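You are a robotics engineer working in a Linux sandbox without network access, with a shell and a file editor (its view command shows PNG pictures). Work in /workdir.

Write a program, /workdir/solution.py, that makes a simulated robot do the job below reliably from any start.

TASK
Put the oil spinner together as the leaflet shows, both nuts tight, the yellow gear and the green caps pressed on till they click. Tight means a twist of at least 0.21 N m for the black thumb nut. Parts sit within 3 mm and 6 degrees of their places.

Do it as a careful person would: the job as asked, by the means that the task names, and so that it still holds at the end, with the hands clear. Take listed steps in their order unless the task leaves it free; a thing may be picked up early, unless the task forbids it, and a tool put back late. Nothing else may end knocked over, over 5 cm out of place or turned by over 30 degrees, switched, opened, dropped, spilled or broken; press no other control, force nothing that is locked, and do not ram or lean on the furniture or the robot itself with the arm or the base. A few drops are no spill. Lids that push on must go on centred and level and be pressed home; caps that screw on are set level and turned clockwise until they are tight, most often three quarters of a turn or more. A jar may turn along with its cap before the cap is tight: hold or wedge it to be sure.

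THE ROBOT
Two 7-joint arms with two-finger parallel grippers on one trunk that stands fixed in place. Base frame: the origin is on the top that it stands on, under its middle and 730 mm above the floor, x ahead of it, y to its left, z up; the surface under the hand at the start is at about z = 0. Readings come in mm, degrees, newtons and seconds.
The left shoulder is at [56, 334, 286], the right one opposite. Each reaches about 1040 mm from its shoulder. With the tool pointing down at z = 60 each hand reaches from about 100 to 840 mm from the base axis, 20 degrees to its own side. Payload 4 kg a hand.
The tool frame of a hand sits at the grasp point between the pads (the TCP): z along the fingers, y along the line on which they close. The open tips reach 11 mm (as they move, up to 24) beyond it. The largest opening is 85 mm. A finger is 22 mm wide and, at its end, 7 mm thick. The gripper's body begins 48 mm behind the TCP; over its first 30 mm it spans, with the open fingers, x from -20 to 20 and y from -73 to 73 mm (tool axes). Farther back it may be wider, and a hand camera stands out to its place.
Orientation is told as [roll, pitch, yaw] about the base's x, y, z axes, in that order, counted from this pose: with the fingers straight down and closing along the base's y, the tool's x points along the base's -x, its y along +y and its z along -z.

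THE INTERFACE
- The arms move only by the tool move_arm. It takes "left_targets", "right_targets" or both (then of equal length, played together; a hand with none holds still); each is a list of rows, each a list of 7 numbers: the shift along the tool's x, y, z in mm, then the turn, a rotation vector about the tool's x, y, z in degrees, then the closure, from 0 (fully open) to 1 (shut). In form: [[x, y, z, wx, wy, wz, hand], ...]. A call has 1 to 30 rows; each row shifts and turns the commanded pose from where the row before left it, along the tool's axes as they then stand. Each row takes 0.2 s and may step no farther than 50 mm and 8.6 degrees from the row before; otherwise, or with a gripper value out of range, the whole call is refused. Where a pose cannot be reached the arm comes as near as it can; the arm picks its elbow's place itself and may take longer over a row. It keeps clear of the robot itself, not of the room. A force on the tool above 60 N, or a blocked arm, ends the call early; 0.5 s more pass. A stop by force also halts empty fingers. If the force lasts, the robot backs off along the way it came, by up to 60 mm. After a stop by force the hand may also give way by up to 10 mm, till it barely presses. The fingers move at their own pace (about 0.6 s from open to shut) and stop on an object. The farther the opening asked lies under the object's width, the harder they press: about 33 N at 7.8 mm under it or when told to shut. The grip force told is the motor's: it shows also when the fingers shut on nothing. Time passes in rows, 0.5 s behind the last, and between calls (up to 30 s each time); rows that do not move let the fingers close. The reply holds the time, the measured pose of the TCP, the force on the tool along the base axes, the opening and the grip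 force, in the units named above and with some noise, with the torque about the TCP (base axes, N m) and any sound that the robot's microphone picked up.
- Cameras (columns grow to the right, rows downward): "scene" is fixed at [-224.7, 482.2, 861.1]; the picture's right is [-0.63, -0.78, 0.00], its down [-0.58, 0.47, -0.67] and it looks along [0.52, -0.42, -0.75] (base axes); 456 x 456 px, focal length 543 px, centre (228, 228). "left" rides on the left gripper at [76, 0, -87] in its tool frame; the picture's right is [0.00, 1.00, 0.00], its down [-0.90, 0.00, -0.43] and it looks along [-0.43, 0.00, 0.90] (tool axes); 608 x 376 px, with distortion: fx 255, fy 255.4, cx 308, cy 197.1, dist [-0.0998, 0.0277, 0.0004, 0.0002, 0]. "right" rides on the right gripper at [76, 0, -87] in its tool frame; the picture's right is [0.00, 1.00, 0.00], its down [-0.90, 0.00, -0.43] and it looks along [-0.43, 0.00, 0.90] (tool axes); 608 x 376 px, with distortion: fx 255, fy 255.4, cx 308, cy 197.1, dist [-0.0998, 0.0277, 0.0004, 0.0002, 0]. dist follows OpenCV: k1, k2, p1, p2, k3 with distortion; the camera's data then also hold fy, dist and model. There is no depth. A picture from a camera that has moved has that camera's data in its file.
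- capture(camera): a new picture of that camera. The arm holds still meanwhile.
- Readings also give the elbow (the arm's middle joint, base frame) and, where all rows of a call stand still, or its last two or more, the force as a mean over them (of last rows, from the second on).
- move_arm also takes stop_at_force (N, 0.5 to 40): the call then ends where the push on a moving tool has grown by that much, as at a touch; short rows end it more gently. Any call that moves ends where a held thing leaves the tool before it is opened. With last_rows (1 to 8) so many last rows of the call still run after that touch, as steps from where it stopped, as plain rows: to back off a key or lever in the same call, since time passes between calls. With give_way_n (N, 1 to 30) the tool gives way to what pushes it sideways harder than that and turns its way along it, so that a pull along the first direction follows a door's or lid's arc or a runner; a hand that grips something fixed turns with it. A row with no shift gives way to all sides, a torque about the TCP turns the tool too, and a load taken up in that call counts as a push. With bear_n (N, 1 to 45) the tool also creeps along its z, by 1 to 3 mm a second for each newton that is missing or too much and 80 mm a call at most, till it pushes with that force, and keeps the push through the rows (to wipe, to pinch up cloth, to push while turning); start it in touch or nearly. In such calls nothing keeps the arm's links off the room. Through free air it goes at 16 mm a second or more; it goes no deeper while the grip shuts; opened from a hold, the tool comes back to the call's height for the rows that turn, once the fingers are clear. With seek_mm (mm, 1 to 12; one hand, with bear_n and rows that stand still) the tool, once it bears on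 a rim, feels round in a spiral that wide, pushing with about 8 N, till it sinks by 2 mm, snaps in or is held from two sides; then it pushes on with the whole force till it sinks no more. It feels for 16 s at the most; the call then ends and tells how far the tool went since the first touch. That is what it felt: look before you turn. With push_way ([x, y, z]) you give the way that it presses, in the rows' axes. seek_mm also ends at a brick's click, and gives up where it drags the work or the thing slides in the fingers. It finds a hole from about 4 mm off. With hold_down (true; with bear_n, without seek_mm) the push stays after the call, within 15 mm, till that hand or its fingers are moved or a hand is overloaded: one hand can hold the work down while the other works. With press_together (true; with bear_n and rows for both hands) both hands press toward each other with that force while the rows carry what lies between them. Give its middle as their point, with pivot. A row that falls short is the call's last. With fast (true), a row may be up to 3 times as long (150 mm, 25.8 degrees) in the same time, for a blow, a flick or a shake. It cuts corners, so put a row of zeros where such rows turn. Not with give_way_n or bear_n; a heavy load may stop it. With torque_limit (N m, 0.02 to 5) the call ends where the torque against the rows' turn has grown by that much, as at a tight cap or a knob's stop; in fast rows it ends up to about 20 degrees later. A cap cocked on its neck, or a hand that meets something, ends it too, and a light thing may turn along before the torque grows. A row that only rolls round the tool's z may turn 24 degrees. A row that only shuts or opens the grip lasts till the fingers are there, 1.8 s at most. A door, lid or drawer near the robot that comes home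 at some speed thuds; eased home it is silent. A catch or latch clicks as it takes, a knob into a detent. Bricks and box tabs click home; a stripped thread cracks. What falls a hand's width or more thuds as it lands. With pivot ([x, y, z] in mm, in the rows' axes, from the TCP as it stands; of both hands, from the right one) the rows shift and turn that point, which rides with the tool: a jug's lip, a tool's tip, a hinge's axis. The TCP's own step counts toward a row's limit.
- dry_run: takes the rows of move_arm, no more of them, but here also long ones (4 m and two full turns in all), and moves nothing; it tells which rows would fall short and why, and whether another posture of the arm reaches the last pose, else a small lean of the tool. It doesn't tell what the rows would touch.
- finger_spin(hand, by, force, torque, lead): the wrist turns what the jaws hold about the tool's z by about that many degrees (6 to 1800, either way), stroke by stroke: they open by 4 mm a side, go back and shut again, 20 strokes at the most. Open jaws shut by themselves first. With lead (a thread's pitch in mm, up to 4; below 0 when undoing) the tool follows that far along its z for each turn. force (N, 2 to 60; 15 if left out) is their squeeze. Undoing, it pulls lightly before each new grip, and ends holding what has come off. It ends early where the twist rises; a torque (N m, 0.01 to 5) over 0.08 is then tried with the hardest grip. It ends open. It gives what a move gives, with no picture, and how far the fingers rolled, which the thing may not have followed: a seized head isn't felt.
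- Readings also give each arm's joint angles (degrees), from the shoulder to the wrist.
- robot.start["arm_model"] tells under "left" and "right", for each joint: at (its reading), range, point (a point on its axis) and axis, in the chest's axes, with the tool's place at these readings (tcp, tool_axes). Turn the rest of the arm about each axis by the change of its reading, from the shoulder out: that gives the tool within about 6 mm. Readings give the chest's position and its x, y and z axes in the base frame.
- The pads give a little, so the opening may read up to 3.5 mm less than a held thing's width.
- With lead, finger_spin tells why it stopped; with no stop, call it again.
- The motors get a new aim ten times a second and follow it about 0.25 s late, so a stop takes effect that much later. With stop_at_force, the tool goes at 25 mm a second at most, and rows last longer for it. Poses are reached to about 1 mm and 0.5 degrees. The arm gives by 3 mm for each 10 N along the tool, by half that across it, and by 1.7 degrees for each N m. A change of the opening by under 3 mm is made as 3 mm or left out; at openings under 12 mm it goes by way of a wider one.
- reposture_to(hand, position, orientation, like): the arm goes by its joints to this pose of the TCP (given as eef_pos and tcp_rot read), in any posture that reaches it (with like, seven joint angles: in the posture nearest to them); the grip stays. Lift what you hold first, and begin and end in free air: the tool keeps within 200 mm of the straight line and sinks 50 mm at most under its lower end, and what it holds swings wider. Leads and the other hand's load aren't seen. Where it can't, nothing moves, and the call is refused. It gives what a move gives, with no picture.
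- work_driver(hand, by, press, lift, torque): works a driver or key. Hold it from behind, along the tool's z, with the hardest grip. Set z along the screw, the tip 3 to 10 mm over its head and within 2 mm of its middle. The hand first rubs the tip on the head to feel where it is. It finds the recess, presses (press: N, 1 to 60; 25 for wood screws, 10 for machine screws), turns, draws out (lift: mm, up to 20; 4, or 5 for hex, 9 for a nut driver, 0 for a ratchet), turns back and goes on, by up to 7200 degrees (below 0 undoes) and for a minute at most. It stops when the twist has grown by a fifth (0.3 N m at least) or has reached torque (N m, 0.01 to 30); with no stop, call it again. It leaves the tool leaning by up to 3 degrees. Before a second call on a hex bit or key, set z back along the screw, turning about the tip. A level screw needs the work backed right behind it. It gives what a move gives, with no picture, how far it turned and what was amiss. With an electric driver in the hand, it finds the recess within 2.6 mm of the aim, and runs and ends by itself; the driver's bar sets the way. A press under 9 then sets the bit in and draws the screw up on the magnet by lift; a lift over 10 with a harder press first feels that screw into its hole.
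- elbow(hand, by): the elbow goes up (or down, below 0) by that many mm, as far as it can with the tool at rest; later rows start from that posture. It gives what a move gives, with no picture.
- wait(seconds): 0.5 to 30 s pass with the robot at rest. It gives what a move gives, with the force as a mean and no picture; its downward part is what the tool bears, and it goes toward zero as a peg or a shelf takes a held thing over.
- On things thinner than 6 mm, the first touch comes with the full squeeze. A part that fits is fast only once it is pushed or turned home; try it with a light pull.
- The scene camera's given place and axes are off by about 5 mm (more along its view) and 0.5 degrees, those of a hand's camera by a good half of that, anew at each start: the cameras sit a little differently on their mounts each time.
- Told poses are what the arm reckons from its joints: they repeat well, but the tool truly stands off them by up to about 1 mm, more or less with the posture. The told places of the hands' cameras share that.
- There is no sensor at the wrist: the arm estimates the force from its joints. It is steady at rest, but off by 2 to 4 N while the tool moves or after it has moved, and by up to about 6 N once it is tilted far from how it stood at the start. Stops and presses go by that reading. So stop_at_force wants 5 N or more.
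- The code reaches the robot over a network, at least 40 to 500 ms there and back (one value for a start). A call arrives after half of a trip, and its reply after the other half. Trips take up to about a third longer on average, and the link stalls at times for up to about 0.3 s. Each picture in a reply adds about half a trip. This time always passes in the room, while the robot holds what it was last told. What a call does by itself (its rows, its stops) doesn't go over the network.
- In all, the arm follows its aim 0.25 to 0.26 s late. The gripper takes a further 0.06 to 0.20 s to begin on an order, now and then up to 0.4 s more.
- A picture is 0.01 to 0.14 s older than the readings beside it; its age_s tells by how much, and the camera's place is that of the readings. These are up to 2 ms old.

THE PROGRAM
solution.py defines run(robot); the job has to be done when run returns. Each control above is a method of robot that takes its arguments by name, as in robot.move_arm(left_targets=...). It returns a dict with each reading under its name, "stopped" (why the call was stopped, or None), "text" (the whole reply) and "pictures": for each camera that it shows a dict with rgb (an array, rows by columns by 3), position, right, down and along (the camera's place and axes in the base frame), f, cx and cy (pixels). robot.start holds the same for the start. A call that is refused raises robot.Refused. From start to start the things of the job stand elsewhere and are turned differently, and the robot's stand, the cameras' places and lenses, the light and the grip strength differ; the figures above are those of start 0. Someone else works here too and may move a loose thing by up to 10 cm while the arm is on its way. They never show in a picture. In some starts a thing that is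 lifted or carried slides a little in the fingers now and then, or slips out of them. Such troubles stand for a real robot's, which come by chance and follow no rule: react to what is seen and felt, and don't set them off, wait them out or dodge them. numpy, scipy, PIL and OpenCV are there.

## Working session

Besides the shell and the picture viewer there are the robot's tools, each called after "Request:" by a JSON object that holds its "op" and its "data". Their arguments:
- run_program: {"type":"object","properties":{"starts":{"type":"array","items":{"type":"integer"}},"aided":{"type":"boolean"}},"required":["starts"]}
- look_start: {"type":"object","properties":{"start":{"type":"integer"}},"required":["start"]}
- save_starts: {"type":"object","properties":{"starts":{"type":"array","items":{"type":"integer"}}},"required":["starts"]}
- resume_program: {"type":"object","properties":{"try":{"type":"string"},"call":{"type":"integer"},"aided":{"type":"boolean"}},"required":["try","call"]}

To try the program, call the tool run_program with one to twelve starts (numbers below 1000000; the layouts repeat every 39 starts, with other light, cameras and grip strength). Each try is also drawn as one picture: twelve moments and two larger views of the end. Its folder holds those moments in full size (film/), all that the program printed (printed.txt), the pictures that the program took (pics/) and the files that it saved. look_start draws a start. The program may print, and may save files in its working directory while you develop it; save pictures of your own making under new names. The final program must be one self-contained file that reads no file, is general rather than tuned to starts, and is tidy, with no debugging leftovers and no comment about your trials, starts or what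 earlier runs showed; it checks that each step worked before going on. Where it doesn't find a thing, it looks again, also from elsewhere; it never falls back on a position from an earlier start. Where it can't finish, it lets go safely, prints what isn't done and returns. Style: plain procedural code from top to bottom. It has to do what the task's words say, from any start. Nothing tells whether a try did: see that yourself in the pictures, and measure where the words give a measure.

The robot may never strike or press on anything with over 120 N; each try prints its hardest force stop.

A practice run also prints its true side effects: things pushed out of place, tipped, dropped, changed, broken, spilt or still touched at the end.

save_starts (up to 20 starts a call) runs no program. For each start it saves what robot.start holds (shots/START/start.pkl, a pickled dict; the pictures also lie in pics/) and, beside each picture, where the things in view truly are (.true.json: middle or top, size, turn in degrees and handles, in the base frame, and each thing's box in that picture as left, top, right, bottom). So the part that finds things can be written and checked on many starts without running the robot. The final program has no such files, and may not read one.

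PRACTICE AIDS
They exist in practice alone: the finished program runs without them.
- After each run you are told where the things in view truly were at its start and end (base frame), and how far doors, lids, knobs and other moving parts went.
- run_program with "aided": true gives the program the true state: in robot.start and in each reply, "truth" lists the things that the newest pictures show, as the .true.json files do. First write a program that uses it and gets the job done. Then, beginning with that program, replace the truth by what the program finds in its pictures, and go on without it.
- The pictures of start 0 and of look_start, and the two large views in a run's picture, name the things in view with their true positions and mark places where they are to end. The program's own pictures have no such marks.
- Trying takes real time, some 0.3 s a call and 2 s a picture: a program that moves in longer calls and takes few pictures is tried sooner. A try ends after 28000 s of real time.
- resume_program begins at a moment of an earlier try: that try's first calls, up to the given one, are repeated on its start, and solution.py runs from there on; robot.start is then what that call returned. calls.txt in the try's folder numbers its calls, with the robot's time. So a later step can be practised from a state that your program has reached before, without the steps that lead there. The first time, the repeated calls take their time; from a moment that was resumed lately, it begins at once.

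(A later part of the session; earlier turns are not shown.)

```bash
cd /workdir && cat src/p3*.py
```

```text
# ---------------------------------------------------------------- finding parts in pictures

# Colours as logarithms relative to the table's: lightness, red over green, green over blue; then their spreads.
COLOURS = dict(
    table=((-0.03, 0.0, 0.0), (0.33, 0.06, 0.085)), blue=((0.3, -0.62, -0.38), (0.6, 0.22, 0.14)),
    red=((0.1, 0.48, -0.04), (0.4, 0.18, 0.15)), orange=((0.35, 0.24, 0.44), (0.4, 0.17, 0.32)),
    yellow=((0.3, -0.09, 0.6), (0.5, 0.15, 0.42)), green=((0.15, -0.66, 0.3), (0.5, 0.26, 0.24)),
    black=((-0.45, -0.21, -0.17), (0.55, 0.08, 0.11)), white=((0.8, -0.22, -0.16), (0.42, 0.09, 0.11)),
    steel=((0.4, -0.22, -0.19), (0.9, 0.09, 0.13)))

# How a part looks from above: its colour, the height of that face, its half length and half width or its radii.
FACES = dict(base=("blue", 14, 138, 54), bridge=("blue", 12, 137, 16), lid=("white", 9, 72, 18),
             basket=("steel", 46, 55, 0), tub=("steel", 74, 70, 0), pad=("red", 10, 28, 11),
             crank=("orange", 12, 32, 0), white=("white", 12, 18, 4), bush=("yellow", 9, 11, 4),
             yellow=("yellow", 14, 11, 0), nut=("black", 14, 14, 0), cap=("green", 12, 8, 0))
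LONG = ("base", "bridge")
LARGE = LONG + ("tub", "basket", "lid")


def tints(logs):
    return logs @ np.array([[1 / 3, 1, 0], [1 / 3, -1, 1], [1 / 3, 0, -1]], np.float32)


def table_colour(view):
    """The commonest colour, as logarithms, where a picture shows known table or the table before the shoulders."""
    points = map_points(0, 5)
    known = state["table"][2::5, 2::5].copy()
    for hand in HANDS:
        known |= np.linalg.norm(points - ready_pose(hand, 0)[:3, 3] * [0.7, 1, 0], axis=-1) < 190
    points = points[known & in_picture(view, project(view, points))]
    points = points[~hidden_by_robot(view, points)]
    if len(points) < 50:
        return np.log([115.0, 95.0, 80.0])
    logs = np.log(sample(view["image"], project(view, points)[None])[0] + 8)
    colour = np.median(logs[tints(logs)[:, 1] >= np.percentile(tints(logs)[:, 1], 40)], 0)
    for _ in range(4):
        weight = np.exp(-0.5 * ((tints(logs - colour) / [0.35, 0.07, 0.07]) ** 2).sum(1))
        colour = weight @ logs / weight.sum()
    return colour


def relative_tints(view):
    """A picture's tints relative to the table's nearby. Shade darkens the table, and cools both of its ratios alike."""
    whole = tints(np.log(view["image"] + 8))
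    small = cv2.resize(whole, None, fx=0.25, fy=0.25, interpolation=cv2.INTER_AREA)
    field = tints(table_colour(view)).astype(np.float32)
    light, redness, warmth = np.moveaxis(small - field, -1, 0)
    table = ((light + 0.3) / 1.0) ** 4 + ((redness - 0.65 * warmth) / 0.06) ** 2 + ((warmth - 0.02) / 0.2) ** 4 < 1
    table = cv2.erode(table.astype(np.float32), np.ones((3, 3)))[..., None]
    for blur, inertia in ((10, 0.002), (3, 0.05)):
        field = (cv2.GaussianBlur(small * table, (0, 0), blur) + inertia * field) / (
            cv2.GaussianBlur(table, (0, 0), blur)[..., None] + inertia)
    return whole - cv2.resize(field, whole.shape[1::-1])


def likeness(view, colour):
    """For each pixel, from 0 to 1, how well it matches a colour; in glaring light a colour may fade toward white."""
    if "tints" not in view:
        view["tints"] = relative_tints(view)
    if colour not in view:
        middle, spread = np.array(COLOURS[colour], np.float32)
        glare = np.clip((view["image"].max(-1, keepdims=True) - 215) / 25, 0, 1)
        to_white = (COLOURS["white"][0] - middle) * [0, 1, 1] * (colour != "table")
        miss = np.min([(((view["tints"] - middle - fade * to_white) / spread / (1 - fade * [0, 0.6, 0.6])) ** 2).sum(-1)
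                       for fade in (0 * glare, 0.3 * glare, 0.6 * glare)], 0)
        view[colour] = (1 / (1 + miss ** 3 / 12)).astype(np.float32)
        if colour != "table":
            view[colour] *= 1 - likeness(view, "table")
    return view[colour]


def likeness_in_any_light(view, colour):
    """The same in deep shade or full glare: a strong colour's hue matches it, however dark or bright it is."""
    white, brightest = np.array(COLOURS["white"][0][1:]), view["image"].max(-1)
    match = np.maximum(likeness(view, colour), brightest < 30 if colour == "black" else brightest > 248)
    if colour in ("black", "white"):
        return match
    ratio = (view["tints"][..., 1:] - white) @ [1, 1j] / ((COLOURS[colour][0][1:] - white) @ [1, 1j])
    return np.maximum(match, (ratio.real > 0.55) & (abs(np.angle(ratio, deg=True)) < 28))


def map_points(z, step=1):
    """The middles of the map's cells, or of blocks of them, at a height."""
    x, y = (low + CELL * (np.arange(size // step) * step + (step - 1) / 2) for low, size in zip(MAP_LOW, MAP_SIZE))
    return np.stack(np.broadcast_arrays(x[:, None], y, z), -1)


def from_above(view, colour, z):
    """A picture's likeness to a colour, laid on the map at a height, and how well each cell is seen."""
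    points, eye = map_points(z, 5), eye_pose(view)[:3, 3]
    pixels = project(view, points)
    slant = np.linalg.norm(points[..., :2] - eye[:2], axis=-1) / (eye[2] - z)
    seen = in_picture(view, pixels, 6) & (slant < 1.5)
    seen[seen] = ~hidden_by_robot(view, points[seen])
    weight = cv2.erode(seen.astype(np.float32), np.ones((3, 3))) * np.exp(-(slant / 0.7) ** 2).astype(np.float32)
    return sample(likeness(view, colour), cv2.resize(pixels, MAP_SIZE[::-1])), cv2.resize(weight, MAP_SIZE[::-1])


def colour_map(views, colour, z):
    total, weights = 0, 0.002
    for view in views:
        match, weight = from_above(view, colour, z)
        total, weights = total + match * weight, weights + weight
    return total / weights


def templates(kind, yaw, cell):
    """Averaging kernels for a part's face and for a band around it."""
    _, _, outer, second = FACES[kind]
    span = np.arange(-int((outer + 22) / cell), int((outer + 22) / cell) + 1) * cell
    x, y = np.tensordot(turn("z", -yaw)[:2, :2], np.meshgrid(span, span, indexing="ij"), 1)
    out = np.maximum(abs(x) - outer, abs(y) - second) if kind in LONG else np.hypot(x, y) - outer
    face = (out < 0) & (kind in LONG or np.hypot(x, y) >= second)
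    return [mask.astype(np.float32) / mask.sum() for mask in (face, (out > 3) & (out < 13))]


def candidates(views, kind, floor, allowed):
    """The few poses on a floor where the pictures' colours suit a part best, each with its match from 0 to 1."""
    colour, height = FACES[kind][:2]
    step = 2 if kind in LONG else 1
    own, table = (colour_map(views, name, floor + height)[::step, ::step] for name in (colour, "table"))
    around, power = 1 - own, 3
    if floor == 0:
        around, power = around * (0.25 + 0.75 * table), 1
        own = np.maximum(own, 0.3 * (1 - table)) * cv2.dilate(allowed.astype(np.uint8), disc(4))[::step, ::step]
    yaws = range(0, 180, 4) if kind in LONG else [0]
    scores = np.array([cv2.filter2D(own, -1, face) * cv2.filter2D(around, -1, band) ** power
                       for face, band in (templates(kind, yaw, CELL * step) for yaw in yaws)])
    best, found = scores.max(0) * allowed[::step, ::step], []
    while len(found) < 3 and best.max() > 0.12:
        i, j = np.unravel_index(best.argmax(), best.shape)
        x, y = MAP_LOW + CELL * step * np.array([i, j])
        found.append((float(best[i, j]), level_pose(x, y, floor, yaws[scores[:, i, j].argmax()])))
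        cv2.circle(best, (int(j), int(i)), int((FACES[kind][2] + 10) / CELL / step), 0, -1)
    return found


def colour_at(views, colour, pose, points, match=likeness):
    """How well points of a part match a colour, on average over the pictures that show them."""
    points, values = carry(pose, points), [0.0]
    for view in views:
        pixels = project(view, points)
        seen = in_picture(view, pixels) & ~hidden_by_hand(view, points)
        values += list(sample(match(view, colour), pixels[None])[0, seen])
    return sum(values) / max(len(values) - 1, 1)


def has_its_colour(views, thing):
    """Whether a part's colour shows where its body should be; steel and the clear lid have none of their own."""
    kind = thing["kind"]
    if kind in LARGE and kind != "bridge":
        return True
    body = SHAPES[kind][0]
    radius = body.get("r") or body["half"][1]
    points = [turn("z", angle) @ [0.7 * radius, 0, (body["z0"] + body["z1"]) / 2] for angle in range(0, 360, 20)]
    return colour_at(views, FACES[kind][0], thing["pose"], points, likeness_in_any_light) > 0.2


def turned_to_handle(view, pose):
    """The crank wheel's pose, turned so that its black handle lies where the picture shows it."""
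    poses = [pose @ level_pose(0, 0, 0, yaw) for yaw in range(0, 360, 6)]
    match = np.array([colour_at([view], "black", turned, [(HANDLE_X, 0, z) for z in (15, 22, 30, 38)]) for turned in poses])
    return poses[sum(np.roll(match, shift) for shift in range(-2, 3)).argmax()]


def right_way_round(views, kind, pose):
    """A long part's pose or its reverse: whichever has the spindle, or the outer axle, where the plain blue is broken."""
    x, z = (SPINDLE_X, 40) if kind == "base" else (CRANK_X, 16)
    poses = [pose, pose @ level_pose(0, 0, 0, 180)]
    points = np.array([carry(either, box_points((x - 8, -7, z), (x + 8, 7, z), 1.5)) for either in poses])
    spread = np.zeros(2)
    for view in views:
        pixels = project(view, points)
        if in_picture(view, pixels).all() and not hidden_by_hand(view, np.vstack(points)).any():
            spread += np.log(sample(view["image"], pixels) + 8).std(1).sum(1)
    return poses[spread.argmax()]


def steepest(views, pose, count=3):
    """The pictures that show a place most nearly from above."""
    point = pose[:3, 3][None] + 10 * UP
    views = [view for view in views if in_picture(view, project(view, point), 12)[0] and not hidden_by_hand(view, point)[0]]
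    return sorted(views, key=lambda view: apart(eye_pose(view), pose))[:count]


def shows_hole(view, pose):
    """From 0 to 1, how dark a small part's middle is: that tells the bush from the gear of the same colour."""
    spots = carry(pose, [(0, 0, 11), (7, 0, 11), (-7, 0, 11), (0, 7, 11), (0, -7, 11)])
    middle, *ring = np.log(sample(view["image"], project(view, spots)[None])[0, :, 0] + 8)
    return float(np.clip((np.mean(ring) - middle) / 0.3, 0, 1))


def confirm(views, kind, pose):
    """Fits a part's edges near a pose, in each picture by itself; gives the mean support and pose."""
    fits = []
    for view in steepest(views, pose):
        thing = dict(kind=kind, pose=pose)
        search_fit([view], thing, 8)
        refine_fit([view], [thing])
        if kind == "crank":
            thing["pose"] = turned_to_handle(view, thing["pose"])
            refine_fit([view], [thing])
        if kind in ("bush", "yellow"):
            thing["support"] *= 1 - 0.5 * abs(shows_hole(view, thing["pose"]) - (kind == "bush"))
        fits.append(thing)
    fits = sorted(fits, key=lambda fit: -fit["support"])[:2]
    if not fits:
        return 0.0, pose
    pose = make_pose(np.mean([fit["pose"][:3, 3] for fit in fits], 0), fits[0]["pose"][:3, :3])
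    if kind in LONG:
        pose = right_way_round(steepest(views, pose, 4), kind, pose)
    return np.mean([fit["support"] for fit in fits]), pose


def under_robot(radius=62):
    mask = np.zeros(MAP_SIZE, np.uint8)
    for foot in robot_feet():
        cv2.circle(mask, [int(index) for index in cells(foot)[::-1]], int(radius / CELL), 1, -1)
    return mask > 0


def floors():
    """The table and the parts' wide flat tops: each height, with the cells where another part's middle may lie."""
    heights = np.where((state["clutter"] < WALL) & ~under_robot(), 0, -1).astype(np.float32)
    for thing in things:
        if not (the("base") if thing["step"] else thing)["lost"]:
            draw_part(heights, thing["kind"], thing["pose"])
    found, heights = [], np.round(heights)
    for floor in np.unique(heights[heights >= 0]):
        flat = cv2.erode((heights == floor).astype(np.uint8), disc(4))
        _, labels, stats, _ = cv2.connectedComponentsWithStats(flat)
        wide = (stats[:, cv2.CC_STAT_AREA] * CELL ** 2 > 1200)[labels] & (flat > 0)
        if wide.any():
            found.append((float(floor), wide))
    return found


def matches(views, kind, places):
    """The likely poses of a part on some floors, the best first, each with a score from 0 to 1."""
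    found = [(match, pose, allowed) for floor, allowed in places for match, pose in candidates(views, kind, floor, allowed)]
    scored = []
    for match, pose, allowed in sorted(found, key=lambda entry: -entry[0])[:5]:
        support, fitted = confirm(views, kind, pose)
        edges = np.clip((support - 0.25) / 0.35, 0, 1) * allowed[cells(fitted[:3, 3])]
        scored.append((match * max(edges, 0.3), fitted if edges > 0.3 else make_pose(pose[:3, 3], fitted[:3, :3])))
    return sorted(scored, key=lambda entry: -entry[0])


def how_it_lies(views, kind, pose):
    """Fits a part to close views of a place: upright, fallen over, or propped on something."""
    def fit(start, spread):
        trial = dict(kind=kind, pose=start, trial=True)
        search_fit(views, trial, 8)
        refine_fit(views, [trial], spread, widths=(3, 2, 1.5, 1, 1))
        return trial

    def rests(leans):
        return [rest_pose(kind, pose[:3, 3], yaw, lean) for lean in leans for yaw in range(0, 360, 30 if lean < 180 else 360)]

    resting, propped = np.array([FREE, FREE, 1, FIXED, FIXED, FREE]), np.array([FREE, FREE, 6, 8, 8, FREE])
    best = max((fit(start, resting) for start in [pose] + rests(RESTS.get(kind, ()))), key=lambda trial: trial["evidence"])
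    if best["support"] < 0.55 and kind != "base":
        starts = [best["pose"]] + ([] if kind in TURNED else rests((15, 35)))
        loose = max((fit(start, propped) for start in starts), key=lambda trial: trial["evidence"])
        best = loose if loose["support"] > best["support"] + 0.08 else best
    found = best["pose"]
    if not fallen(found):
        height = pose[2, 3] if abs(found[2, 3] - pose[2, 3]) < 3 else found[2, 3]
        best["pose"] = level_pose(*found[:2, 3], height, yaw_of(found))
    elif kind not in TURNED:
        downhill = np.degrees(np.arctan2(found[1, 2], found[0, 2]))
        best["pose"] = make_pose(found[:3, 3], turn("z", downhill) @ turn("y", lean_of(found)))
    return best


def table_outline(bare):
    """The cells within the outline of the larger patches of bare table, and of the hands' ready places."""
    _, labels, stats, _ = cv2.connectedComponentsWithStats(bare.astype(np.uint8))
    areas = stats[:, cv2.CC_STAT_AREA] * (np.arange(len(stats)) > 0)
    room = (areas > 0.25 * areas.max())[labels]
    for _ in range(4):    # the table's edges are straight: what sticks out over them is wall or floor
        room[:int(np.percentile(room.argmax(0)[room.any(0)], 20))] = False
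        room = np.rot90(room)
    room = np.ascontiguousarray(room, np.uint8)
    for hand in HANDS:
        cv2.circle(room, [int(index) for index in cells(ready_pose(hand, 0)[:3, 3])[::-1]], int(140 / CELL), 1, -1)
    return cv2.erode(cv2.fillConvexPoly(room, cv2.convexHull(cv2.findNonZero(room)), 1), disc(8)) > 0


def map_clutter(views):
    """Marks the bare table. What else stands on it counts as higher the wider it is; all beyond it as a wall."""
    points = map_points(0, 5)
    votes, seen, ever_bare = np.zeros(MAP_SIZE, np.float32), np.zeros(MAP_SIZE, np.float32), np.zeros(MAP_SIZE, bool)
    for view in views:
        if "bare" not in view:
            match, view["weight"] = from_above(view, "table", 0)
            bare = cv2.morphologyEx((match > 0.5).astype(np.uint8), cv2.MORPH_CLOSE, disc(2))
            view["bare"] = (cv2.morphologyEx(bare, cv2.MORPH_OPEN, disc(8)) > 0) & (view["weight"] > 0.015)
        behind = np.zeros(points.shape[:2], np.uint8)
        for thing in things:
            near = (view["weight"][2::5, 2::5] > 0) & (np.linalg.norm(points - thing["pose"][:3, 3], axis=-1) < 330)
            behind[near] |= hidden_by(SHAPES[thing["kind"]], thing["pose"], points[near], eye_pose(view)[:3, 3], 12)
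        behind = np.kron(behind, np.ones((5, 5), np.uint8)) > 0
        votes += view["weight"] * np.select([view["bare"], behind], [1.0, 0.01], -0.6)
        seen += view["weight"]
        ever_bare |= view["bare"]
    other_things = ((votes <= 0) | (seen < 0.015)) & ~under_robot()
    other_things = cv2.morphologyEx(other_things.astype(np.uint8), cv2.MORPH_OPEN, disc(6))
    inside = cv2.distanceTransform(other_things, cv2.DIST_L2, 5) * CELL
    room = table_outline(ever_bare & (votes > 0))
    state["clutter"] = np.select([~room, inside > 0], [WALL, np.minimum(60 + 1.8 * inside, TALLEST)]).astype(np.float32)
    state["table"] = room & (inside == 0) & ~under_robot()
```

```bash
cd /workdir && cat src/p4*.py src/p6*.py
```

```text
# ---------------------------------------------------------------- choosing the hand, the hold and the place

GRIPS = {    # the width between the pads; the heights over the part's underside of the finger tips and of the held band's top
    "pad": (56, 1.5, 10), "tub": (3, 52, 74), "bush": (22, 1.5, 10), "basket": (8, 70, 100), "lid": (32, 12, 26),
    "bridge": (32, 1.5, 12), "nut": (30, 4, 16), "yellow": (22, 3, 11.5), "white": (34, 1.5, 12),
    "crank": (62, 1.5, 12), "cap": (16, 4, 14)}
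PEGS = dict(bridge=[(WHITE_X, 8), (CRANK_X, 8)], crank=[(HANDLE_X, 13.6)])    # where along the part, and how thick
TUB_WALL, HOVER = 69.3, 50.0
ALL_TURNS = tuple(range(0, 360, 15))
SIGHT = np.linspace([10, 0, -5], [76, 0, -137], 20)    # the line from a held part to the camera when that hovers over it


def make_hold(price, tips, axes, width, play=7.0):
    """A hold, from the finger tips' place and the tool's axes in the part's frame; the open fingers leave some play."""
    in_hand = np.linalg.inv(make_pose(tips - finger_reach(width) * axes[:, 2], axes))
    return dict(price=price, in_hand=in_hand, width=width, open=width + 2 * play, slack=0.0)


def holds(kind, tilts):
    """The plain holds of a standing part."""
    width, tip, _ = GRIPS[kind]
    offsets = dict(tub=[(0, TUB_WALL), (0, -TUB_WALL)], bridge=[(x, 0) for x in (0, -30, 30, -60, 60, -85, 85)])
    yaws = dict(bridge=(0, 180), crank=(0, 180, 30, -30, 150, -150, 55, -55, 125, -125))
    return [make_hold(abs(tilt) / 2.5 + abs(x) / 6 + abs(np.sin(np.radians(yaw))),
                      np.array([x, y, tip + 11 * abs(np.sin(np.radians(tilt)))]), tool_axes(yaw, tilt), width,
                      10.0 if width < 10 else 7.0)
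            for tilt, (x, y), yaw in product(tilts, offsets.get(kind, [(0, 0)]), yaws.get(kind, [0]))]


def seat_holds(kind):
    """The holds with which a part can be put on."""
    return holds(kind, (0,) if kind in ("bridge", "nut") + PRESSED else (0, 8, -8))


def turning_holds(kind, lean, goal):
    """The holds that bring a part from one lean to another; each covers as much of it as the floor allows."""
    if lean < 40:
        return [dict(hold, price=hold["price"] / 2, in_hand=hold["in_hand"] @ level_pose(0, 0, 0, spin))
                for hold in holds(kind, (0, 15, -15, 30, -30)) for spin in ([0] if kind in TURNED else [0, 180])]
    width, low, high = GRIPS[kind]
    band, tips = np.linspace(low, high, 12)[:, None] * UP, box_points((-12, 0, low - 12), (12, 0, high + 12), 0.7)
    rests, found = [rest_pose(kind, 0 * UP, 0, angle) for angle in (lean, goal)], []
    for yaw, tilt in product((0, 180), range(-40, 61, 10)):
        axes, after = turn("y", -lean) @ tool_axes(yaw, tilt), tilt + (lean - goal) * (1 if yaw else -1)
        clear = np.min([carry(rest, tips + x * axes[:, 0])[:, 2] for rest in rests for x in (-11, 11)], 0) > 1.3
        on_pad = (band - tips[:, None]) @ axes
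        cover = clear * np.clip(np.minimum(11 - abs(on_pad[..., 0]), -on_pad[..., 2]), 0, 4).mean(1)
        if -42 < after < 62 and cover.max() > 0.3:
            found.append(make_hold(2 / cover.max() + (abs(tilt) + abs(after)) / 20, tips[cover.argmax()], axes, width))
    return found


def end_holds(kind, lean):
    """The holds of a small part that lies on its side, by its two ends."""
    length = part_points(kind)[:, 2].max()
    return [make_hold(3 + abs(tilt) / 5, np.array([GRIPS[kind][0] / 2 - 3 - abs(tilt) / 5, 0, length / 2]),
                      turn("y", -90) @ tool_axes(yaw, tilt), length)
            for yaw, tilt in product((90, -90), (0, 20, -20)) if abs(lean - 90) < 10 and length < 30]


def peg_holds(kind):
    """The holds of a standing part by an axle or a handle."""
    return [make_hold(6 + abs(x) / 6 + abs(tilt) / 2.5, np.array([x, 0, 16 + abs(tilt) / 5]), tool_axes(yaw, tilt), width)
            for (x, width), yaw, tilt in product(PEGS.get(kind, []), ALL_TURNS, (0, 20, -20, 35, -35))]


def cramped(choices):
    """Some holds varied for a tight place: off the part's middle, higher up, with less play and nearer to the robot."""
    return [dict(hold, price=hold["price"] + 5 + abs(x) + z, in_hand=shifted(hold["in_hand"], x, 0, z),
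                 open=max(hold["width"] + 7, 13), slack=1.0)
            for hold, x, z in product(choices, (0, -6, 6), (0, 3))]


def rate_tools(hand, tools, width, rise, room, slack=0.0):
    """The cost of tool poses that are entered from so far above: for crowding and for a strained arm."""
    points, cost = hand_points(round(width)), np.full(len(tools), np.inf)
    good = reachable(hand, tools, points, slack) & reachable(hand, shifted(tools, z=rise), points, slack)
    if good.any():
        joints = postures(hand, tools[good])[0]
        strain = abs(joints[:, 6]) / 200 + np.maximum(0, abs(joints[:, 3] - 85) - 50) / 8
        strain += np.maximum(0, abs(joints[:, 6]) - 162) + np.maximum(0, abs(joints[:, 4]) - 50) / 5
        cost[good] = crowding(tools[good], points, room) + strain + state["whim"] * state["dice"].random(good.sum())
    return cost


def view_pose(hand, point, yaw, aside=51.0):
    """The tool pose, nearest to a yaw, that puts the camera so far aside of a point and lets it see what is under it."""
    yaws, heights = yaw + np.array(ALL_TURNS), height_map()
    tools = np.array([make_pose(point + (aside - 76) * tool_axes(a)[:, 0], tool_axes(a)) for a in yaws])
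    cost = rate_tools(hand, tools, 85, 0, margins(heights)) + abs(wrap(yaws - yaw)) / 12
    for index in np.argsort(cost)[:min(np.isfinite(cost).sum(), 6)]:
        if gets_to(hand, tools[index], hand_points(85), heights):
            return tools[index]
    return None


def rate_hold(hand, kind, pose, hold, room, rise=HOVER, unseen=8.0):
    """The way for a hand to hold a part so at a pose, with its cost; a round part is turned to suit the hand."""
    spins = ALL_TURNS if kind not in TURNED and abs(pose[2, 2]) > 0.99 else [0]
    poses = np.array([pose @ level_pose(0, 0, 0, spin) for spin in spins])
    tools = poses @ np.linalg.inv(hold["in_hand"])
    cost = rate_tools(hand, tools, hold["open"], rise, room, hold["slack"]) + unseen * (headroom(tools, SIGHT, room[2][0]) < 0)
    return dict(hold, kind=kind, hand=hand, pose=poses[cost.argmin()], cost=cost.min())


def rate_seat(hand, step, hold, room):
    return rate_hold(hand, step["kind"], seat_pose(step), hold, room, step["top"] - step["seat"] + 10, 0.0)


def ways_to_take(kind, pose, choices, room):
    """The ways to take a part with some holds, the cheapest first."""
    ways = [rate_hold(hand, kind, pose, hold, room) for hand, hold in product(HANDS, choices)]
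    for way in ways:
        way["cost"] += way["price"] + 0.7 * state[way["hand"]]["parked"]
    return sorted((way for way in ways if np.isfinite(way["cost"])), key=lambda way: way["cost"])


def is_open(way, rise, room):
    """Whether a hold is possible, and a route leads from the hand's ready place to the part held so far above."""
    points = np.vstack([hand_points(round(way["open"])), carry(way["in_hand"], part_points(way["kind"]))])
    return np.isfinite(way["cost"]) and gets_to(
        way["hand"], shifted(way["pose"], z=rise) @ np.linalg.inv(way["in_hand"]), points, room[-1][0])


def open_ways(thing, choices, room):
    """The cheapest few ways to take a part that a route leads to."""
    ways = ways_to_take(thing["kind"], thing["pose"], choices, room)[:150]
    return list(islice((way for way in ways if is_open(way, 30, room)), 12))


def ways_to_move(thing, room):
    """The ways to take a standing part just to move it: plain ones, else those for a tight place."""
    plain = holds(thing["kind"], (0, 10, -10, 20, -20, 30, -30, 40, -40)) + peg_holds(thing["kind"])
    return open_ways(thing, plain, room) or open_ways(thing, cramped(plain), room)


def way_to_seat(step, pose, room, seat_room):
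    """The cheapest way for one hand to take a part from a pose to its seat; its cost is infinite if there is none."""
    best = dict(cost=np.inf)
    for way in ways_to_take(step["kind"], pose, seat_holds(step["kind"]), room):
        if way["cost"] < best["cost"]:
            seat = rate_seat(way["hand"], step, way, seat_room)
            stretch = max(0, apart(seat["pose"], make_pose(state[way["hand"]]["shoulder"])) - 620)
            cost = way["cost"] + seat["cost"] / 2 + stretch / 12
            if cost < best["cost"] and is_open(way, 30, room) and is_open(seat, step["top"] - step["seat"] + 8, seat_room):
                best = dict(way, cost=cost)
    return best


def free_spots(thing, lean, heights):
    """Poses on the bare table where a part has room at a lean, the nearest and roomiest first."""
    blocked = np.maximum(heights, np.where(state["table"], 0, 5)).astype(np.float32)
    clearance = cv2.distanceTransform((blocked == 0).astype(np.uint8), cv2.DIST_L2, 5) * CELL
    spots = np.argwhere(clearance[::12, ::12] > 30) * 12 * CELL + MAP_LOW
    yaws = range(0, 360, 30) if thing["kind"] in TURNED or lean % 180 else [0]
    poses = np.array([level_pose(x, y, 0, yaw) for (x, y), yaw in product(spots, yaws)]).reshape(-1, 4, 4)
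    rest = rest_pose(thing["kind"], 0 * UP, 0, lean)
    outline = carry(rest, part_points(thing["kind"])[::3]) * [1, 1, 0] + 0.5 * UP
    cost = 3 * crowding(poses, outline, margins(cv2.dilate(blocked, disc(8))))
    cost += np.linalg.norm(poses[:, :2, 3] - thing["pose"][:2, 3], axis=1) / 150
    cost += (200 if fallen(thing["pose"]) else 60) / clearance[cells(poses[:, :3, 3])]
    cost += 2 * under_robot(200)[cells(poses[:, :3, 3])]
    return poses[np.argsort(cost)[:np.isfinite(cost).sum()]] @ rest


def way_to_spot(thing, step, ways, lean=0):
    """One of the ways to hold a part, and a free spot where it can be set down so at a lean and be taken well later."""
    kind, heights = thing["kind"], height_map(thing, len(STEPS))
    room, best, tried = margins(heights), (np.inf, None, None), 0
    seat_room = margins(height_map(thing, STEPS.index(step)))
    takers = [hand for hand in HANDS if any(is_open(rate_seat(hand, step, hold, seat_room),
                                                    step["top"] - step["seat"] + 8, seat_room) for hold in seat_holds(kind))]
    turning = turning_holds(kind, lean, max(lean - 90, 0))
    for spot in free_spots(thing, lean, heights):
        reach = {hand: np.linalg.norm(spot[:2, 3] - state[hand]["shoulder"][:2]) for hand in HANDS}
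        if not any(280 < reach[hand] < 680 for hand in (takers if takers and not lean else HANDS)):
            continue
        for way in ways:
            put = rate_hold(way["hand"], kind, spot, way, room)
            if is_open(put, 25, room):
                later = ways_to_take(kind, put["pose"], turning, room) if lean else [way_to_seat(step, spot, room, seat_room)]
                cost = way["cost"] - ways[0]["cost"] + put["cost"] + min([50] + [next_way["cost"] for next_way in later])
                best = (cost + 0.1 * tried, way, put["pose"]) if cost + 0.1 * tried < best[0] else best
                tried += 1
                break
        if best[0] < 5 + 7 * bool(lean) + 0.3 * tried or tried > 30:
            break
    if best[1] is None:
        raise Trouble(f"there is no free spot for the {NAMES[kind]}")
    return best[1:]


# ---------------------------------------------------------------- looking for the parts

SURVEY_HEIGHT = 305.0
SURE = 0.36    # the least score of a part that counts as found


def explore(hand, views):
    """Looks down on all of the table on this hand's side, working outward from what is known of it."""
    places = map_points(0)[..., :2]
    own, far = (np.linalg.norm(places - state[name]["shoulder"][:2], axis=-1) for name in (hand, other(hand)))
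    untried = (own > 190) & (own < 700)
    wake(hand)
    views += views_from(hand, [ready_pose(hand, yaw) for yaw in (270, 90)])
    while True:
        map_clutter(views)
        room = (state["clutter"] < WALL).astype(np.uint8)
        wanted = np.where(room, 0.5, 0.02 * (cv2.blur(room * 255, (81, 81)) > 0)) * (own < np.minimum(far, 860))
        need = np.max([view["weight"] for view in views], 0) < wanted
        gain = cv2.blur(need.astype(np.float32), (121, 121)) * (untried & state["table"])
        gain *= cv2.distanceTransform(room, cv2.DIST_L2, 5) * CELL > 175
        if gain.max() < 0.2:
            return
        gain /= 1 + np.linalg.norm(places - tool(hand)[:2, 3], axis=-1) / 600
        place = places[np.unravel_index(gain.argmax(), MAP_SIZE)]
        untried &= np.linalg.norm(places - place, axis=-1) > 120
        views += views_from(hand, [view_pose(hand, np.append(place, SURVEY_HEIGHT), yaw_of(tool(hand)))])


def survey():
    views = []
    for hand in sorted(HANDS, key=lambda hand: state[hand]["parked"]):
        explore(hand, views)
    return views


def find_again(thing, step):
    """Looks for a lost part on its peg, round the place where it was last, and then all over the table."""
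    if step and step["kind"] == thing["kind"] and apart(thing["pose"], seat_pose(step)) < 70:
        thing["lost"] = not on_peg(inspect(nearest_hands(seat_pose(step))[0], step["x"]), thing, step)
    last = thing["pose"]
    for everywhere in (False, True):
        if not thing["lost"]:
            return
        views = survey() if everywhere else views_from(*look_round(last, [SURVEY_HEIGHT - 25]))
        for score, pose in matches(views, thing["kind"], floors())[:4] if views else []:
            if thing["kind"] == "base" and any(part["step"] for part in things) and pose[:2, 0] @ last[:2, 0] < 0:
                pose = pose @ level_pose(0, 0, 0, 180)
            if thing["lost"] and score > (0.04 if everywhere else 0.1):
                place_thing(thing, pose)
                examine(thing, score > SURE)
        if thing["lost"]:
            place_thing(thing, last)
        if everywhere:
            map_clutter(views)
    if thing["lost"]:
        raise Trouble(f"the {NAMES[thing['kind']]} cannot be found")


def find_parts():
    """Maps the table and finds every part on it."""
    views = survey()
    things.clear()
    for kind in FACES:
        for _ in range(COUNT[kind]):
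            score, pose = (matches(views, kind, floors()[:1]) + [(0.0, level_pose(300, 0))])[0]
            things.append(dict(kind=kind, pose=pose, step=None, lost=score < SURE, fast=False))
    for thing in things:
        if thing["lost"]:
            find_again(thing, None)
    map_clutter(views)
    state["mapped"] = True


# ---------------------------------------------------------------- the job

def work_on(step):
    """Tries a step till it is done; each new try starts from free air, with lost parts found and other holds."""
    for attempt in range(8):
        state["whim"] = min(attempt, 4)
        try:
            if attempt:
                recover(step)
            if not state["mapped"]:
                find_parts()
            for thing in things:
                if thing["lost"]:
                    find_again(thing, step)
            if step is STEPS[0] and attempt < 4:
                clear_base()
            do_step(step)
            return True
        except Trouble as trouble:
            print(f"{NAMES[step['kind']]}: {trouble}")
    return False


def withdraw(step):
    """Lets go of what is held and stands both arms clear."""
    for action in (lambda: recover(step), lambda: park("left"), lambda: park("right")):
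        try:
            action()
        except Trouble as trouble:
            print(trouble)


def run(robot):
    things.clear()
    state.update({"robot": robot, "reading": robot.start, "held": None, "heard": "", "inspected by": None,
                  "mapped": False, "clutter": np.zeros(MAP_SIZE, np.float32), "table": np.zeros(MAP_SIZE, bool),
                  "whim": 0, "dice": np.random.default_rng(0)})
    read_arms()
    left = list(STEPS)
    while left and work_on(left[0]):
        left.pop(0)
    withdraw((left or STEPS)[0])
    print("Not put on: " + ", ".join(NAMES[step["kind"]] for step in left) if left else "The oil spinner is together.")
```

```bash
cd /workdir && cat src/p5*.py
```

```text
# ---------------------------------------------------------------- measuring with the hand that works

IN_HAND = np.array([1.5, 0.4, 2.5, 0.2, 2.0, 0.2])    # how far a held part may have slid and turned, in tool axes
CLEAR = 0.36                                          # the least support of a part that is really there


def lose(thing):
    thing["lost"] = True
    raise Trouble(f"the {NAMES[thing['kind']]} is not where it was")


def nearest_hands(pose):
    """The hands in the order in which they suit a place: the nearer first, and rather the one that is at work."""
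    return sorted(HANDS, key=lambda hand: apart(pose, make_pose(state[hand]["shoulder"])) + 200 * state[hand]["parked"])


def views_from(hand, poses):
    views = []
    for pose in poses:
        if pose is not None:
            travel(hand, pose)
            set_fingers(hand, 85)
            views.append(look(hand))
    return views


def look_round(pose, heights):
    """Views of a place from three sides, or as many as a hand can: as low and as steep as there is room for."""
    best, stands = (HANDS[0], []), [(height, 100) for height in heights]
    stands += [(height, 0.7 * (height + 60 - pose[2, 3])) for height in heights[-2:]]
    for (height, aside), hand in product(stands, nearest_hands(pose)):
        poses = [view_pose(hand, np.append(pose[:2, 3], height), yaw_of(tool(hand)) + yaw, aside) for yaw in (0, 120, 240)]
        sides = {round(yaw_of(view) / 60) % 6: view for view in poses if view is not None}
        best = (hand, list(sides.values())) if len(sides) > len(best[1]) + (aside > 100 and len(best[1]) > 1) else best
        if len(sides) == 3:
            break
    return best


def calibrate(hand):
    """Finds how the hand's camera really sits, from views round one of the long parts and those near it."""
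    if state[hand]["calibrated"]:
        return
    for thing in (the("bridge"), the("base")):
        top = carry(thing["pose"], [0, 0, 38 if thing["kind"] == "bridge" else 100])
        poses = [view_pose(hand, top + height * UP, yaw) for yaw, height in ((0, 110), (120, 110), (240, 110), (60, 230))]
        if sum(pose is not None for pose in poses) >= 3:
            views = views_from(hand, poses)
            group = [part for part in things if not part["lost"] and apart(part["pose"], thing["pose"]) < 260]
            before, mount = [part["pose"] for part in group], state[hand]["mount"]
            for part in group:
                if not part["step"]:
                    search_fit(views, part, 6)
            refine_fit(views, group, hand=hand, widths=(6, 6, 4, 3, 2, 1.5, 1, 1))
            for part, pose in zip(group, before):
                part["pose"] = pose
            if thing["support"] < CLEAR:
                state[hand]["mount"] = mount
                lose(the("base") if thing["step"] else thing)
            break
    state[hand]["calibrated"] = True


def place_thing(thing, pose):
    """Gives a part a new pose; what is mounted on it moves along."""
    move = pose @ np.linalg.inv(thing["pose"])
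    for part in things:
        if part is thing or part["step"] and thing["kind"] in ("base", part["step"]["on"]):
            part["pose"] = move @ part["pose"]


def measure(views, thing, within):
    """Fits a standing part to new pictures."""
    before = thing["pose"]
    search_fit(views, thing, within)
    refine_fit(views, [thing])
    found, thing["pose"] = thing["pose"], before
    if thing["kind"] in LONG and not any(part["step"] and thing["kind"] in ("base", part["kind"]) for part in things):
        found = right_way_round(views, thing["kind"], found)
    if thing["support"] < CLEAR:
        lose(the("base") if thing["step"] else thing)
    place_thing(thing, found)


def examine(thing, sure=False):
    """Looks from close by how a part lies at about its place; it is lost if it is not there, or unseen and unsure."""
    kind, pose = thing["kind"], thing["pose"]
    top = carry(pose, part_points(kind))[:, 2].max()
    hand, poses = look_round(pose, [top + 60, top + 130, max(top + 180, 280)])
    thing["lost"] = bool(poses) or not sure
    if poses:
        if kind not in LONG:
            calibrate(hand)
        views = views_from(hand, poses)
        fit = how_it_lies(views, kind, pose)
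        middle = middle_of(kind, fit["pose"])
        taken = any(hidden_by(SHAPES[near["kind"]], near["pose"], middle[None], middle + UP, 0)[0]
                    for near in things if not near["lost"] and not near["step"])
        least = (CLEAR if kind in LARGE else 0.48) + 0.12 * (state["clutter"][cells(middle)] > 0 and not sure)
        if fit["support"] > least and has_its_colour(views, fit) and not taken:
            place_thing(thing, fit["pose"])
            thing["lost"] = False


def inspect(hand, x):
    """Measures the spinner from both of its sides, at a place along it; by the other hand if this one can't."""
    base = the("base")
    point = carry(base["pose"], [np.clip(x, -70, 70), 0, 215])
    for looker in (hand, other(hand)):
        poses = [view_pose(looker, point, yaw_of(base["pose"]) + side) for side in (90, -90)]
        poses = [pose for pose in poses if pose is not None]
        if poses:
            break
    else:
        raise Trouble("no hand can look at the spinner")
    calibrate(looker)
    poses.sort(key=lambda pose: abs(round_shoulder(looker, pose)[3] - wrist_roll(looker)))
    views = views_from(looker, poses)
    measure(views, base, 5)
    if the("bridge")["step"]:
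        measure(views, the("bridge"), 2)
    state["inspected by"] = hand
    return views


def on_peg(views, thing, step):
    """Whether the pictures show a part on its peg; if so, it gets its pose there, at home or still above."""
    seat, kind, fits = seat_pose(step), step["kind"], []
    colour, height, radius, least = ("black", 26, 16, 0.75) if kind == "lid" else (*FACES[kind][:3], 0.32)
    face = [turn("z", angle) @ [0.7 * min(radius, 30), 0, height] for angle in range(0, 360, 30)]
    before = thing["pose"]
    for above in (0, 6, 12):
        thing["pose"] = level_pose(*seat[:2, 3], step["seat"] + above, yaw_of(before if kind == "crank" else seat))
        refine_fit(views, [thing], np.array([2, 2, 3, FIXED, FIXED, 5]))
        coloured = colour_at(views, colour, thing["pose"], face) > least
        if coloured and thing["support"] > CLEAR and apart(thing["pose"], seat) < 2.8:
            fits.append((thing["support"] - 0.005 * above, thing["pose"]))
    thing["pose"] = before
    if fits:
        pose = max(fits, key=lambda fit: fit[0])[1]
        play = (2.8 if kind in ("bush", "nut") + PRESSED else 1.5) + 0.3 * state["whim"]
        height = pose[2, 3] if pose[2, 3] > step["seat"] + play else step["seat"]
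        thing["pose"] = level_pose(*seat[:2, 3], height, yaw_of(pose))
    return bool(fits)


# ---------------------------------------------------------------- taking and setting down

def holding(hand):
    """Whether the fingers press on something as wide as the held part."""
    width = state["held"]["hold"]["width"]
    return max(width - 7.5, 1.5) < opening(hand) < width + 3.5 and state["reading"][hand + "_grasp_force"] > 6


def held_pose(hand):
    return tool(hand) @ state["held"]["hold"]["in_hand"]


def tool_at(pose):
    """The tool's pose with the held part at a pose."""
    return pose @ np.linalg.inv(state["held"]["hold"]["in_hand"])


def check_hold(hand, view):
    """Checks that the part still sits in the fingers as it was taken; a slide is allowed for."""
    thing = state["held"]
    thing["pose"] = held_pose(hand)
    if not holding(hand):
        raise Trouble(f"the {NAMES[thing['kind']]} has slipped from the fingers")
    fits, axes = [], tool(hand)[:3, :3]
    for slide in (0, 4, 8):
        thing["pose"] = make_pose(slide * axes[:, 2]) @ held_pose(hand)
        refine_fit([view], [thing], IN_HAND, axes, widths=(4, 2.5, 1.5, 1, 1))
        fits.append((thing["support"] - 0.005 * slide, thing["pose"]))
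    support, thing["pose"] = max(fits, key=lambda fit: fit[0])
    if support < CLEAR or (support < 0.5 and not has_its_colour([view], thing)):
        raise Trouble(f"the {NAMES[thing['kind']]} has shifted in the fingers")
    if np.linalg.norm(thing["pose"][:3, 3] - held_pose(hand)[:3, 3]) > 3:
        thing["hold"]["in_hand"] = np.linalg.inv(tool(hand)) @ thing["pose"]


def lower(hand, depth, step=1.5, force=6):
    """Goes straight down by a depth, or till something pushes back with a force; tells whether it did."""
    rows = rows_through(tool(hand), [shifted(tool(hand), z=-depth)], step)
    return bool(send_rows(hand, rows, stop_at_force=force)["stopped"])


def take(thing, way):
    hand, thing["pose"], in_hand = way["hand"], way["pose"], way["in_hand"].copy()
    above = shifted(thing["pose"] @ np.linalg.inv(in_hand), z=HOVER)
    roomy = not way["slack"] and crowding(above[None], hand_points(85), margins(height_map()))[0] < 5
    wake(hand, round_shoulder(hand, above)[3])
    if not roomy:
        set_fingers(hand, way["open"])
    travel(hand, above)
    if roomy:
        set_fingers(hand, 85)
    view = look(hand)
    if scan_edges(view, thing, 2):
        measure([view], thing, 6)
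    grasp = thing["pose"] @ np.linalg.inv(in_hand)
    set_fingers(hand, way["open"])
    settle(hand, shifted(grasp, z=HOVER))
    if lower(hand, HOVER - 3, 5.0, 12):
        lose(thing)
    settle(hand, grasp)
    set_fingers(hand, max(way["width"] - 9, 0))
    in_hand[[0, 2], 3] = (np.linalg.inv(tool(hand)) @ thing["pose"])[[0, 2], 3]
    thing["hold"], state["held"] = dict(way, in_hand=in_hand), thing
    if not holding(hand):
        let_go(hand)
        lose(thing)
    rise(hand, 30)
    check_hold(hand, look(hand))


def let_go(hand):
    thing = state["held"]
    thing["pose"] = held_pose(hand)
    set_fingers(hand, max(thing["hold"]["width"], opening(hand)) + 12)
    state["held"] = None
    rise(hand, 25)


def set_down(hand, pose):
    thing = state["held"]
    travel(hand, shifted(tool_at(pose), z=25))
    lower(hand, 35, 2.0)
    let_go(hand)
    thing["pose"] = level_pose(*(middle_of(thing["kind"], pose) if fallen(pose) else pose[:3, 3])[:2], 0, yaw_of(pose))


def move_to_spot(thing, step, ways, lean=0):
    """Takes a part in one of some ways to a free spot, and sets it down there at a lean."""
    if not ways:
        raise Trouble(f"no hand can take the {NAMES[thing['kind']]}")
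    way, spot = way_to_spot(thing, step, ways, lean)
    calibrate(way["hand"])
    take(thing, way)
    set_down(way["hand"], spot)
    if fallen(way["pose"]) or way["width"] != GRIPS[thing["kind"]][0]:
        examine(thing)
    if thing["lost"]:
        lose(thing)


def stand_up(thing, step):
    """Turns a fallen part upright, or onto its side if it is upside down; where there is no room, lays it elsewhere."""
    kind, lean, room = thing["kind"], lean_of(thing["pose"]), margins(height_map(thing))
    for vary, goal in product((list, cramped), [0] + [90] * (lean >= 40) + [180] * (lean > 170)):
        ways = open_ways(thing, vary(turning_holds(kind, lean, goal) + end_holds(kind, lean) * (goal == 90)), room)
        if ways:
            break
    move_to_spot(thing, step, ways, goal)


# ---------------------------------------------------------------- putting on

def bring_over(hand, step):
    """Carries the held part to just above its peg, and looks whether both are still as they were."""
    thing = state["held"]
    seat = rate_seat(hand, step, thing["hold"], margins(height_map(thing)))
    if not np.isfinite(seat["cost"]):
        raise Trouble(f"the {hand} hand has no room at the {NAMES[thing['kind']]}'s seat")
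    over = shifted(seat["pose"], z=step["top"] - step["seat"] + 8)
    travel(hand, tool_at(over))
    view = look(hand)
    check_hold(hand, view)
    base, before = the("base"), the("base")["pose"]
    refine_fit([view], [base], np.array([1, 1, FIXED, FIXED, FIXED, 0.3]))
    base["pose"] = before
    if base["support"] < CLEAR - 0.05:
        lose(base)
    settle(hand, tool_at(over))


def slide_on(hand, step, deep, enough):
    """Lowers the held part over its peg, feeling for the hole till it is so deep; it must get deep enough."""
    for force, seek in ((6, False), (10, True), (10, True), (10, False)):
        lower(hand, held_pose(hand)[2, 3] - step["seat"] + 5, 1.5, force)
        if seek and held_pose(hand)[2, 3] > deep:
            send_rows(hand, [[0] * 6] * 2, bear_n=10, seek_mm=4, push_way=(-UP @ tool(hand)[:3, :3]).tolist())
        if not holding(hand):
            raise Trouble(f"the {NAMES[step['kind']]} has slipped from the fingers")
        if held_pose(hand)[2, 3] < (enough if seek else deep):
            return
    raise Trouble(f"the {NAMES[step['kind']]} does not go over its peg")


def screw_down(hand, thing, step):
    """Turns the nut between the fingers down its stud till it is tight."""
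    over = tool(hand)[2, 3] - thing["pose"][2, 3]
    for _ in range(6):
        told = command("finger_spin", hand=hand, by=1800, force=20, torque=NUT_TWIST, lead=NUT_PITCH)["text"]
        thing["pose"][2, 3] = tool(hand)[2, 3] - over
        if "stopped:" in told or thing["pose"][2, 3] < step["seat"] - 9:
            break
    thing["fast"] = "rose to the torque" in told or "too hard" in told
    set_fingers(hand, seat_holds("nut")[0]["open"])
    rise(hand, 25)


def put_on(thing, step):
    """Fetches a part, sets it on its peg and makes it fast if it is of that kind; tells which hand did so."""
    for _ in range(3):
        room, seat_room = margins(height_map(thing)), margins(height_map(thing, STEPS.index(step)))
        way = way_to_seat(step, thing["pose"], room, seat_room)
        if np.isfinite(way["cost"]) and (step["kind"] != "bridge" or abs(way["in_hand"][0, 3]) < 40):
            break
        move_to_spot(thing, step, ways_to_move(thing, room))
    else:
        raise Trouble(f"no hand can bring the {NAMES[step['kind']]} to its seat")
    hand, thing["fast"] = way["hand"], False
    calibrate(hand)
    if state["inspected by"] != hand:
        inspect(hand, step["x"])
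    take(thing, way)
    bring_over(hand, step)
    if step["kind"] == "nut":
        slide_on(hand, step, step["top"] - 5, step["top"] - 5)
        thing["pose"], state["held"] = held_pose(hand), None
        screw_down(hand, thing, step)
    elif step["kind"] in PRESSED:
        state["heard"] = ""
        slide_on(hand, step, step["top"] - 5, step["top"] - 4)
        lower(hand, 16, 1.0, PRESS)
        thing["fast"] = "snap" in state["heard"] or "click" in state["heard"]
        let_go(hand)
    else:
        slide_on(hand, step, step["seat"] + (1.4 if step["kind"] == "lid" else 3), step["seat"] + 9)
        let_go(hand)
    return hand


def make_fast(thing, step):
    """Tightens a nut, or presses a part home with the finger tips, that already sits on its peg."""
    ways = open_ways(thing, seat_holds(thing["kind"]), margins(height_map(thing)))
    if not ways:
        raise Trouble(f"no hand gets at the {NAMES[thing['kind']]}")
    hand, above = ways[0]["hand"], shifted(ways[0]["pose"] @ np.linalg.inv(ways[0]["in_hand"]), z=HOVER)
    wake(hand, round_shoulder(hand, above)[3])
    set_fingers(hand, ways[0]["open"] if step["kind"] == "nut" else 0)
    travel(hand, above)
    settle(hand, above)
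    if step["kind"] != "nut":
        thing["fast"] = lower(hand, HOVER, 1.0, PRESS)
        rise(hand, 25)
    elif not lower(hand, HOVER - 1, 3.0, 12):
        screw_down(hand, thing, step)
    return hand


def do_step(step):
    """Does what is left to do of a step, and checks it."""
    thing = next(thing for thing in things if thing["kind"] == step["kind"] and not thing["step"])
    to_fasten = step["kind"] in PRESSED + ("nut",)
    for _ in range(4):
        if fallen(thing["pose"]):
            stand_up(thing, step)
    if fallen(thing["pose"]):
        raise Trouble(f"the {NAMES[step['kind']]} does not stay upright")
    if apart(thing["pose"], seat_pose(step)) > 3 or (thing["pose"][2, 3] != step["seat"] and not to_fasten):
        hand = put_on(thing, step)
    elif to_fasten:
        hand = make_fast(thing, step)
    else:
        hand = nearest_hands(thing["pose"])[0]
    if not on_peg(inspect(hand, step["x"]), thing, step):
        lose(thing)
    if thing["pose"][2, 3] != step["seat"] or (to_fasten and not thing["fast"]):
        raise Trouble(f"the {NAMES[step['kind']]} is not home")
    thing["step"] = step


def clear_base():
    """Moves away the parts that the tub and lid would overhang."""
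    for step in STEPS[2:]:
        for thing in things:
            if thing["kind"] == step["kind"] and apart(thing["pose"], seat_pose(STEPS[0])) < 200:
                rooms = [margins(height_map(thing, done)) for done in (0, STEPS.index(step))]
                now, later = (ways_to_move(thing, room) for room in rooms)
                overhung = headroom(thing["pose"][None], part_points(thing["kind"]), rooms[1][2][0])[0] < -20
                if now and (overhung or not later or later[0]["cost"] > now[0]["cost"] + 4.5):
                    move_to_spot(thing, step, now)


def recover(step):
    """Brings the hand that worked back into free air, with its part set down on the table."""
    state["inspected by"] = None
    for hand in HANDS:
        thing = state["held"]
        if state[hand]["parked"]:
            continue
        if thing and holding(hand):
            thing["pose"] = held_pose(hand)
            lean = 90 * round(lean_of(thing["pose"]) / 90)
            set_down(hand, way_to_spot(thing, step, [thing["hold"]], lean)[1])
            thing["lost"] = True
        elif thing:
            let_go(hand)
            thing.update(pose=level_pose(*thing["pose"][:2, 3], 0, yaw_of(thing["pose"])), lost=True)
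        elif tool(hand)[2, 3] < 200:
            set_fingers(hand, max(state[hand]["opening"], opening(hand) + 8))
            rise(hand, 50)
```

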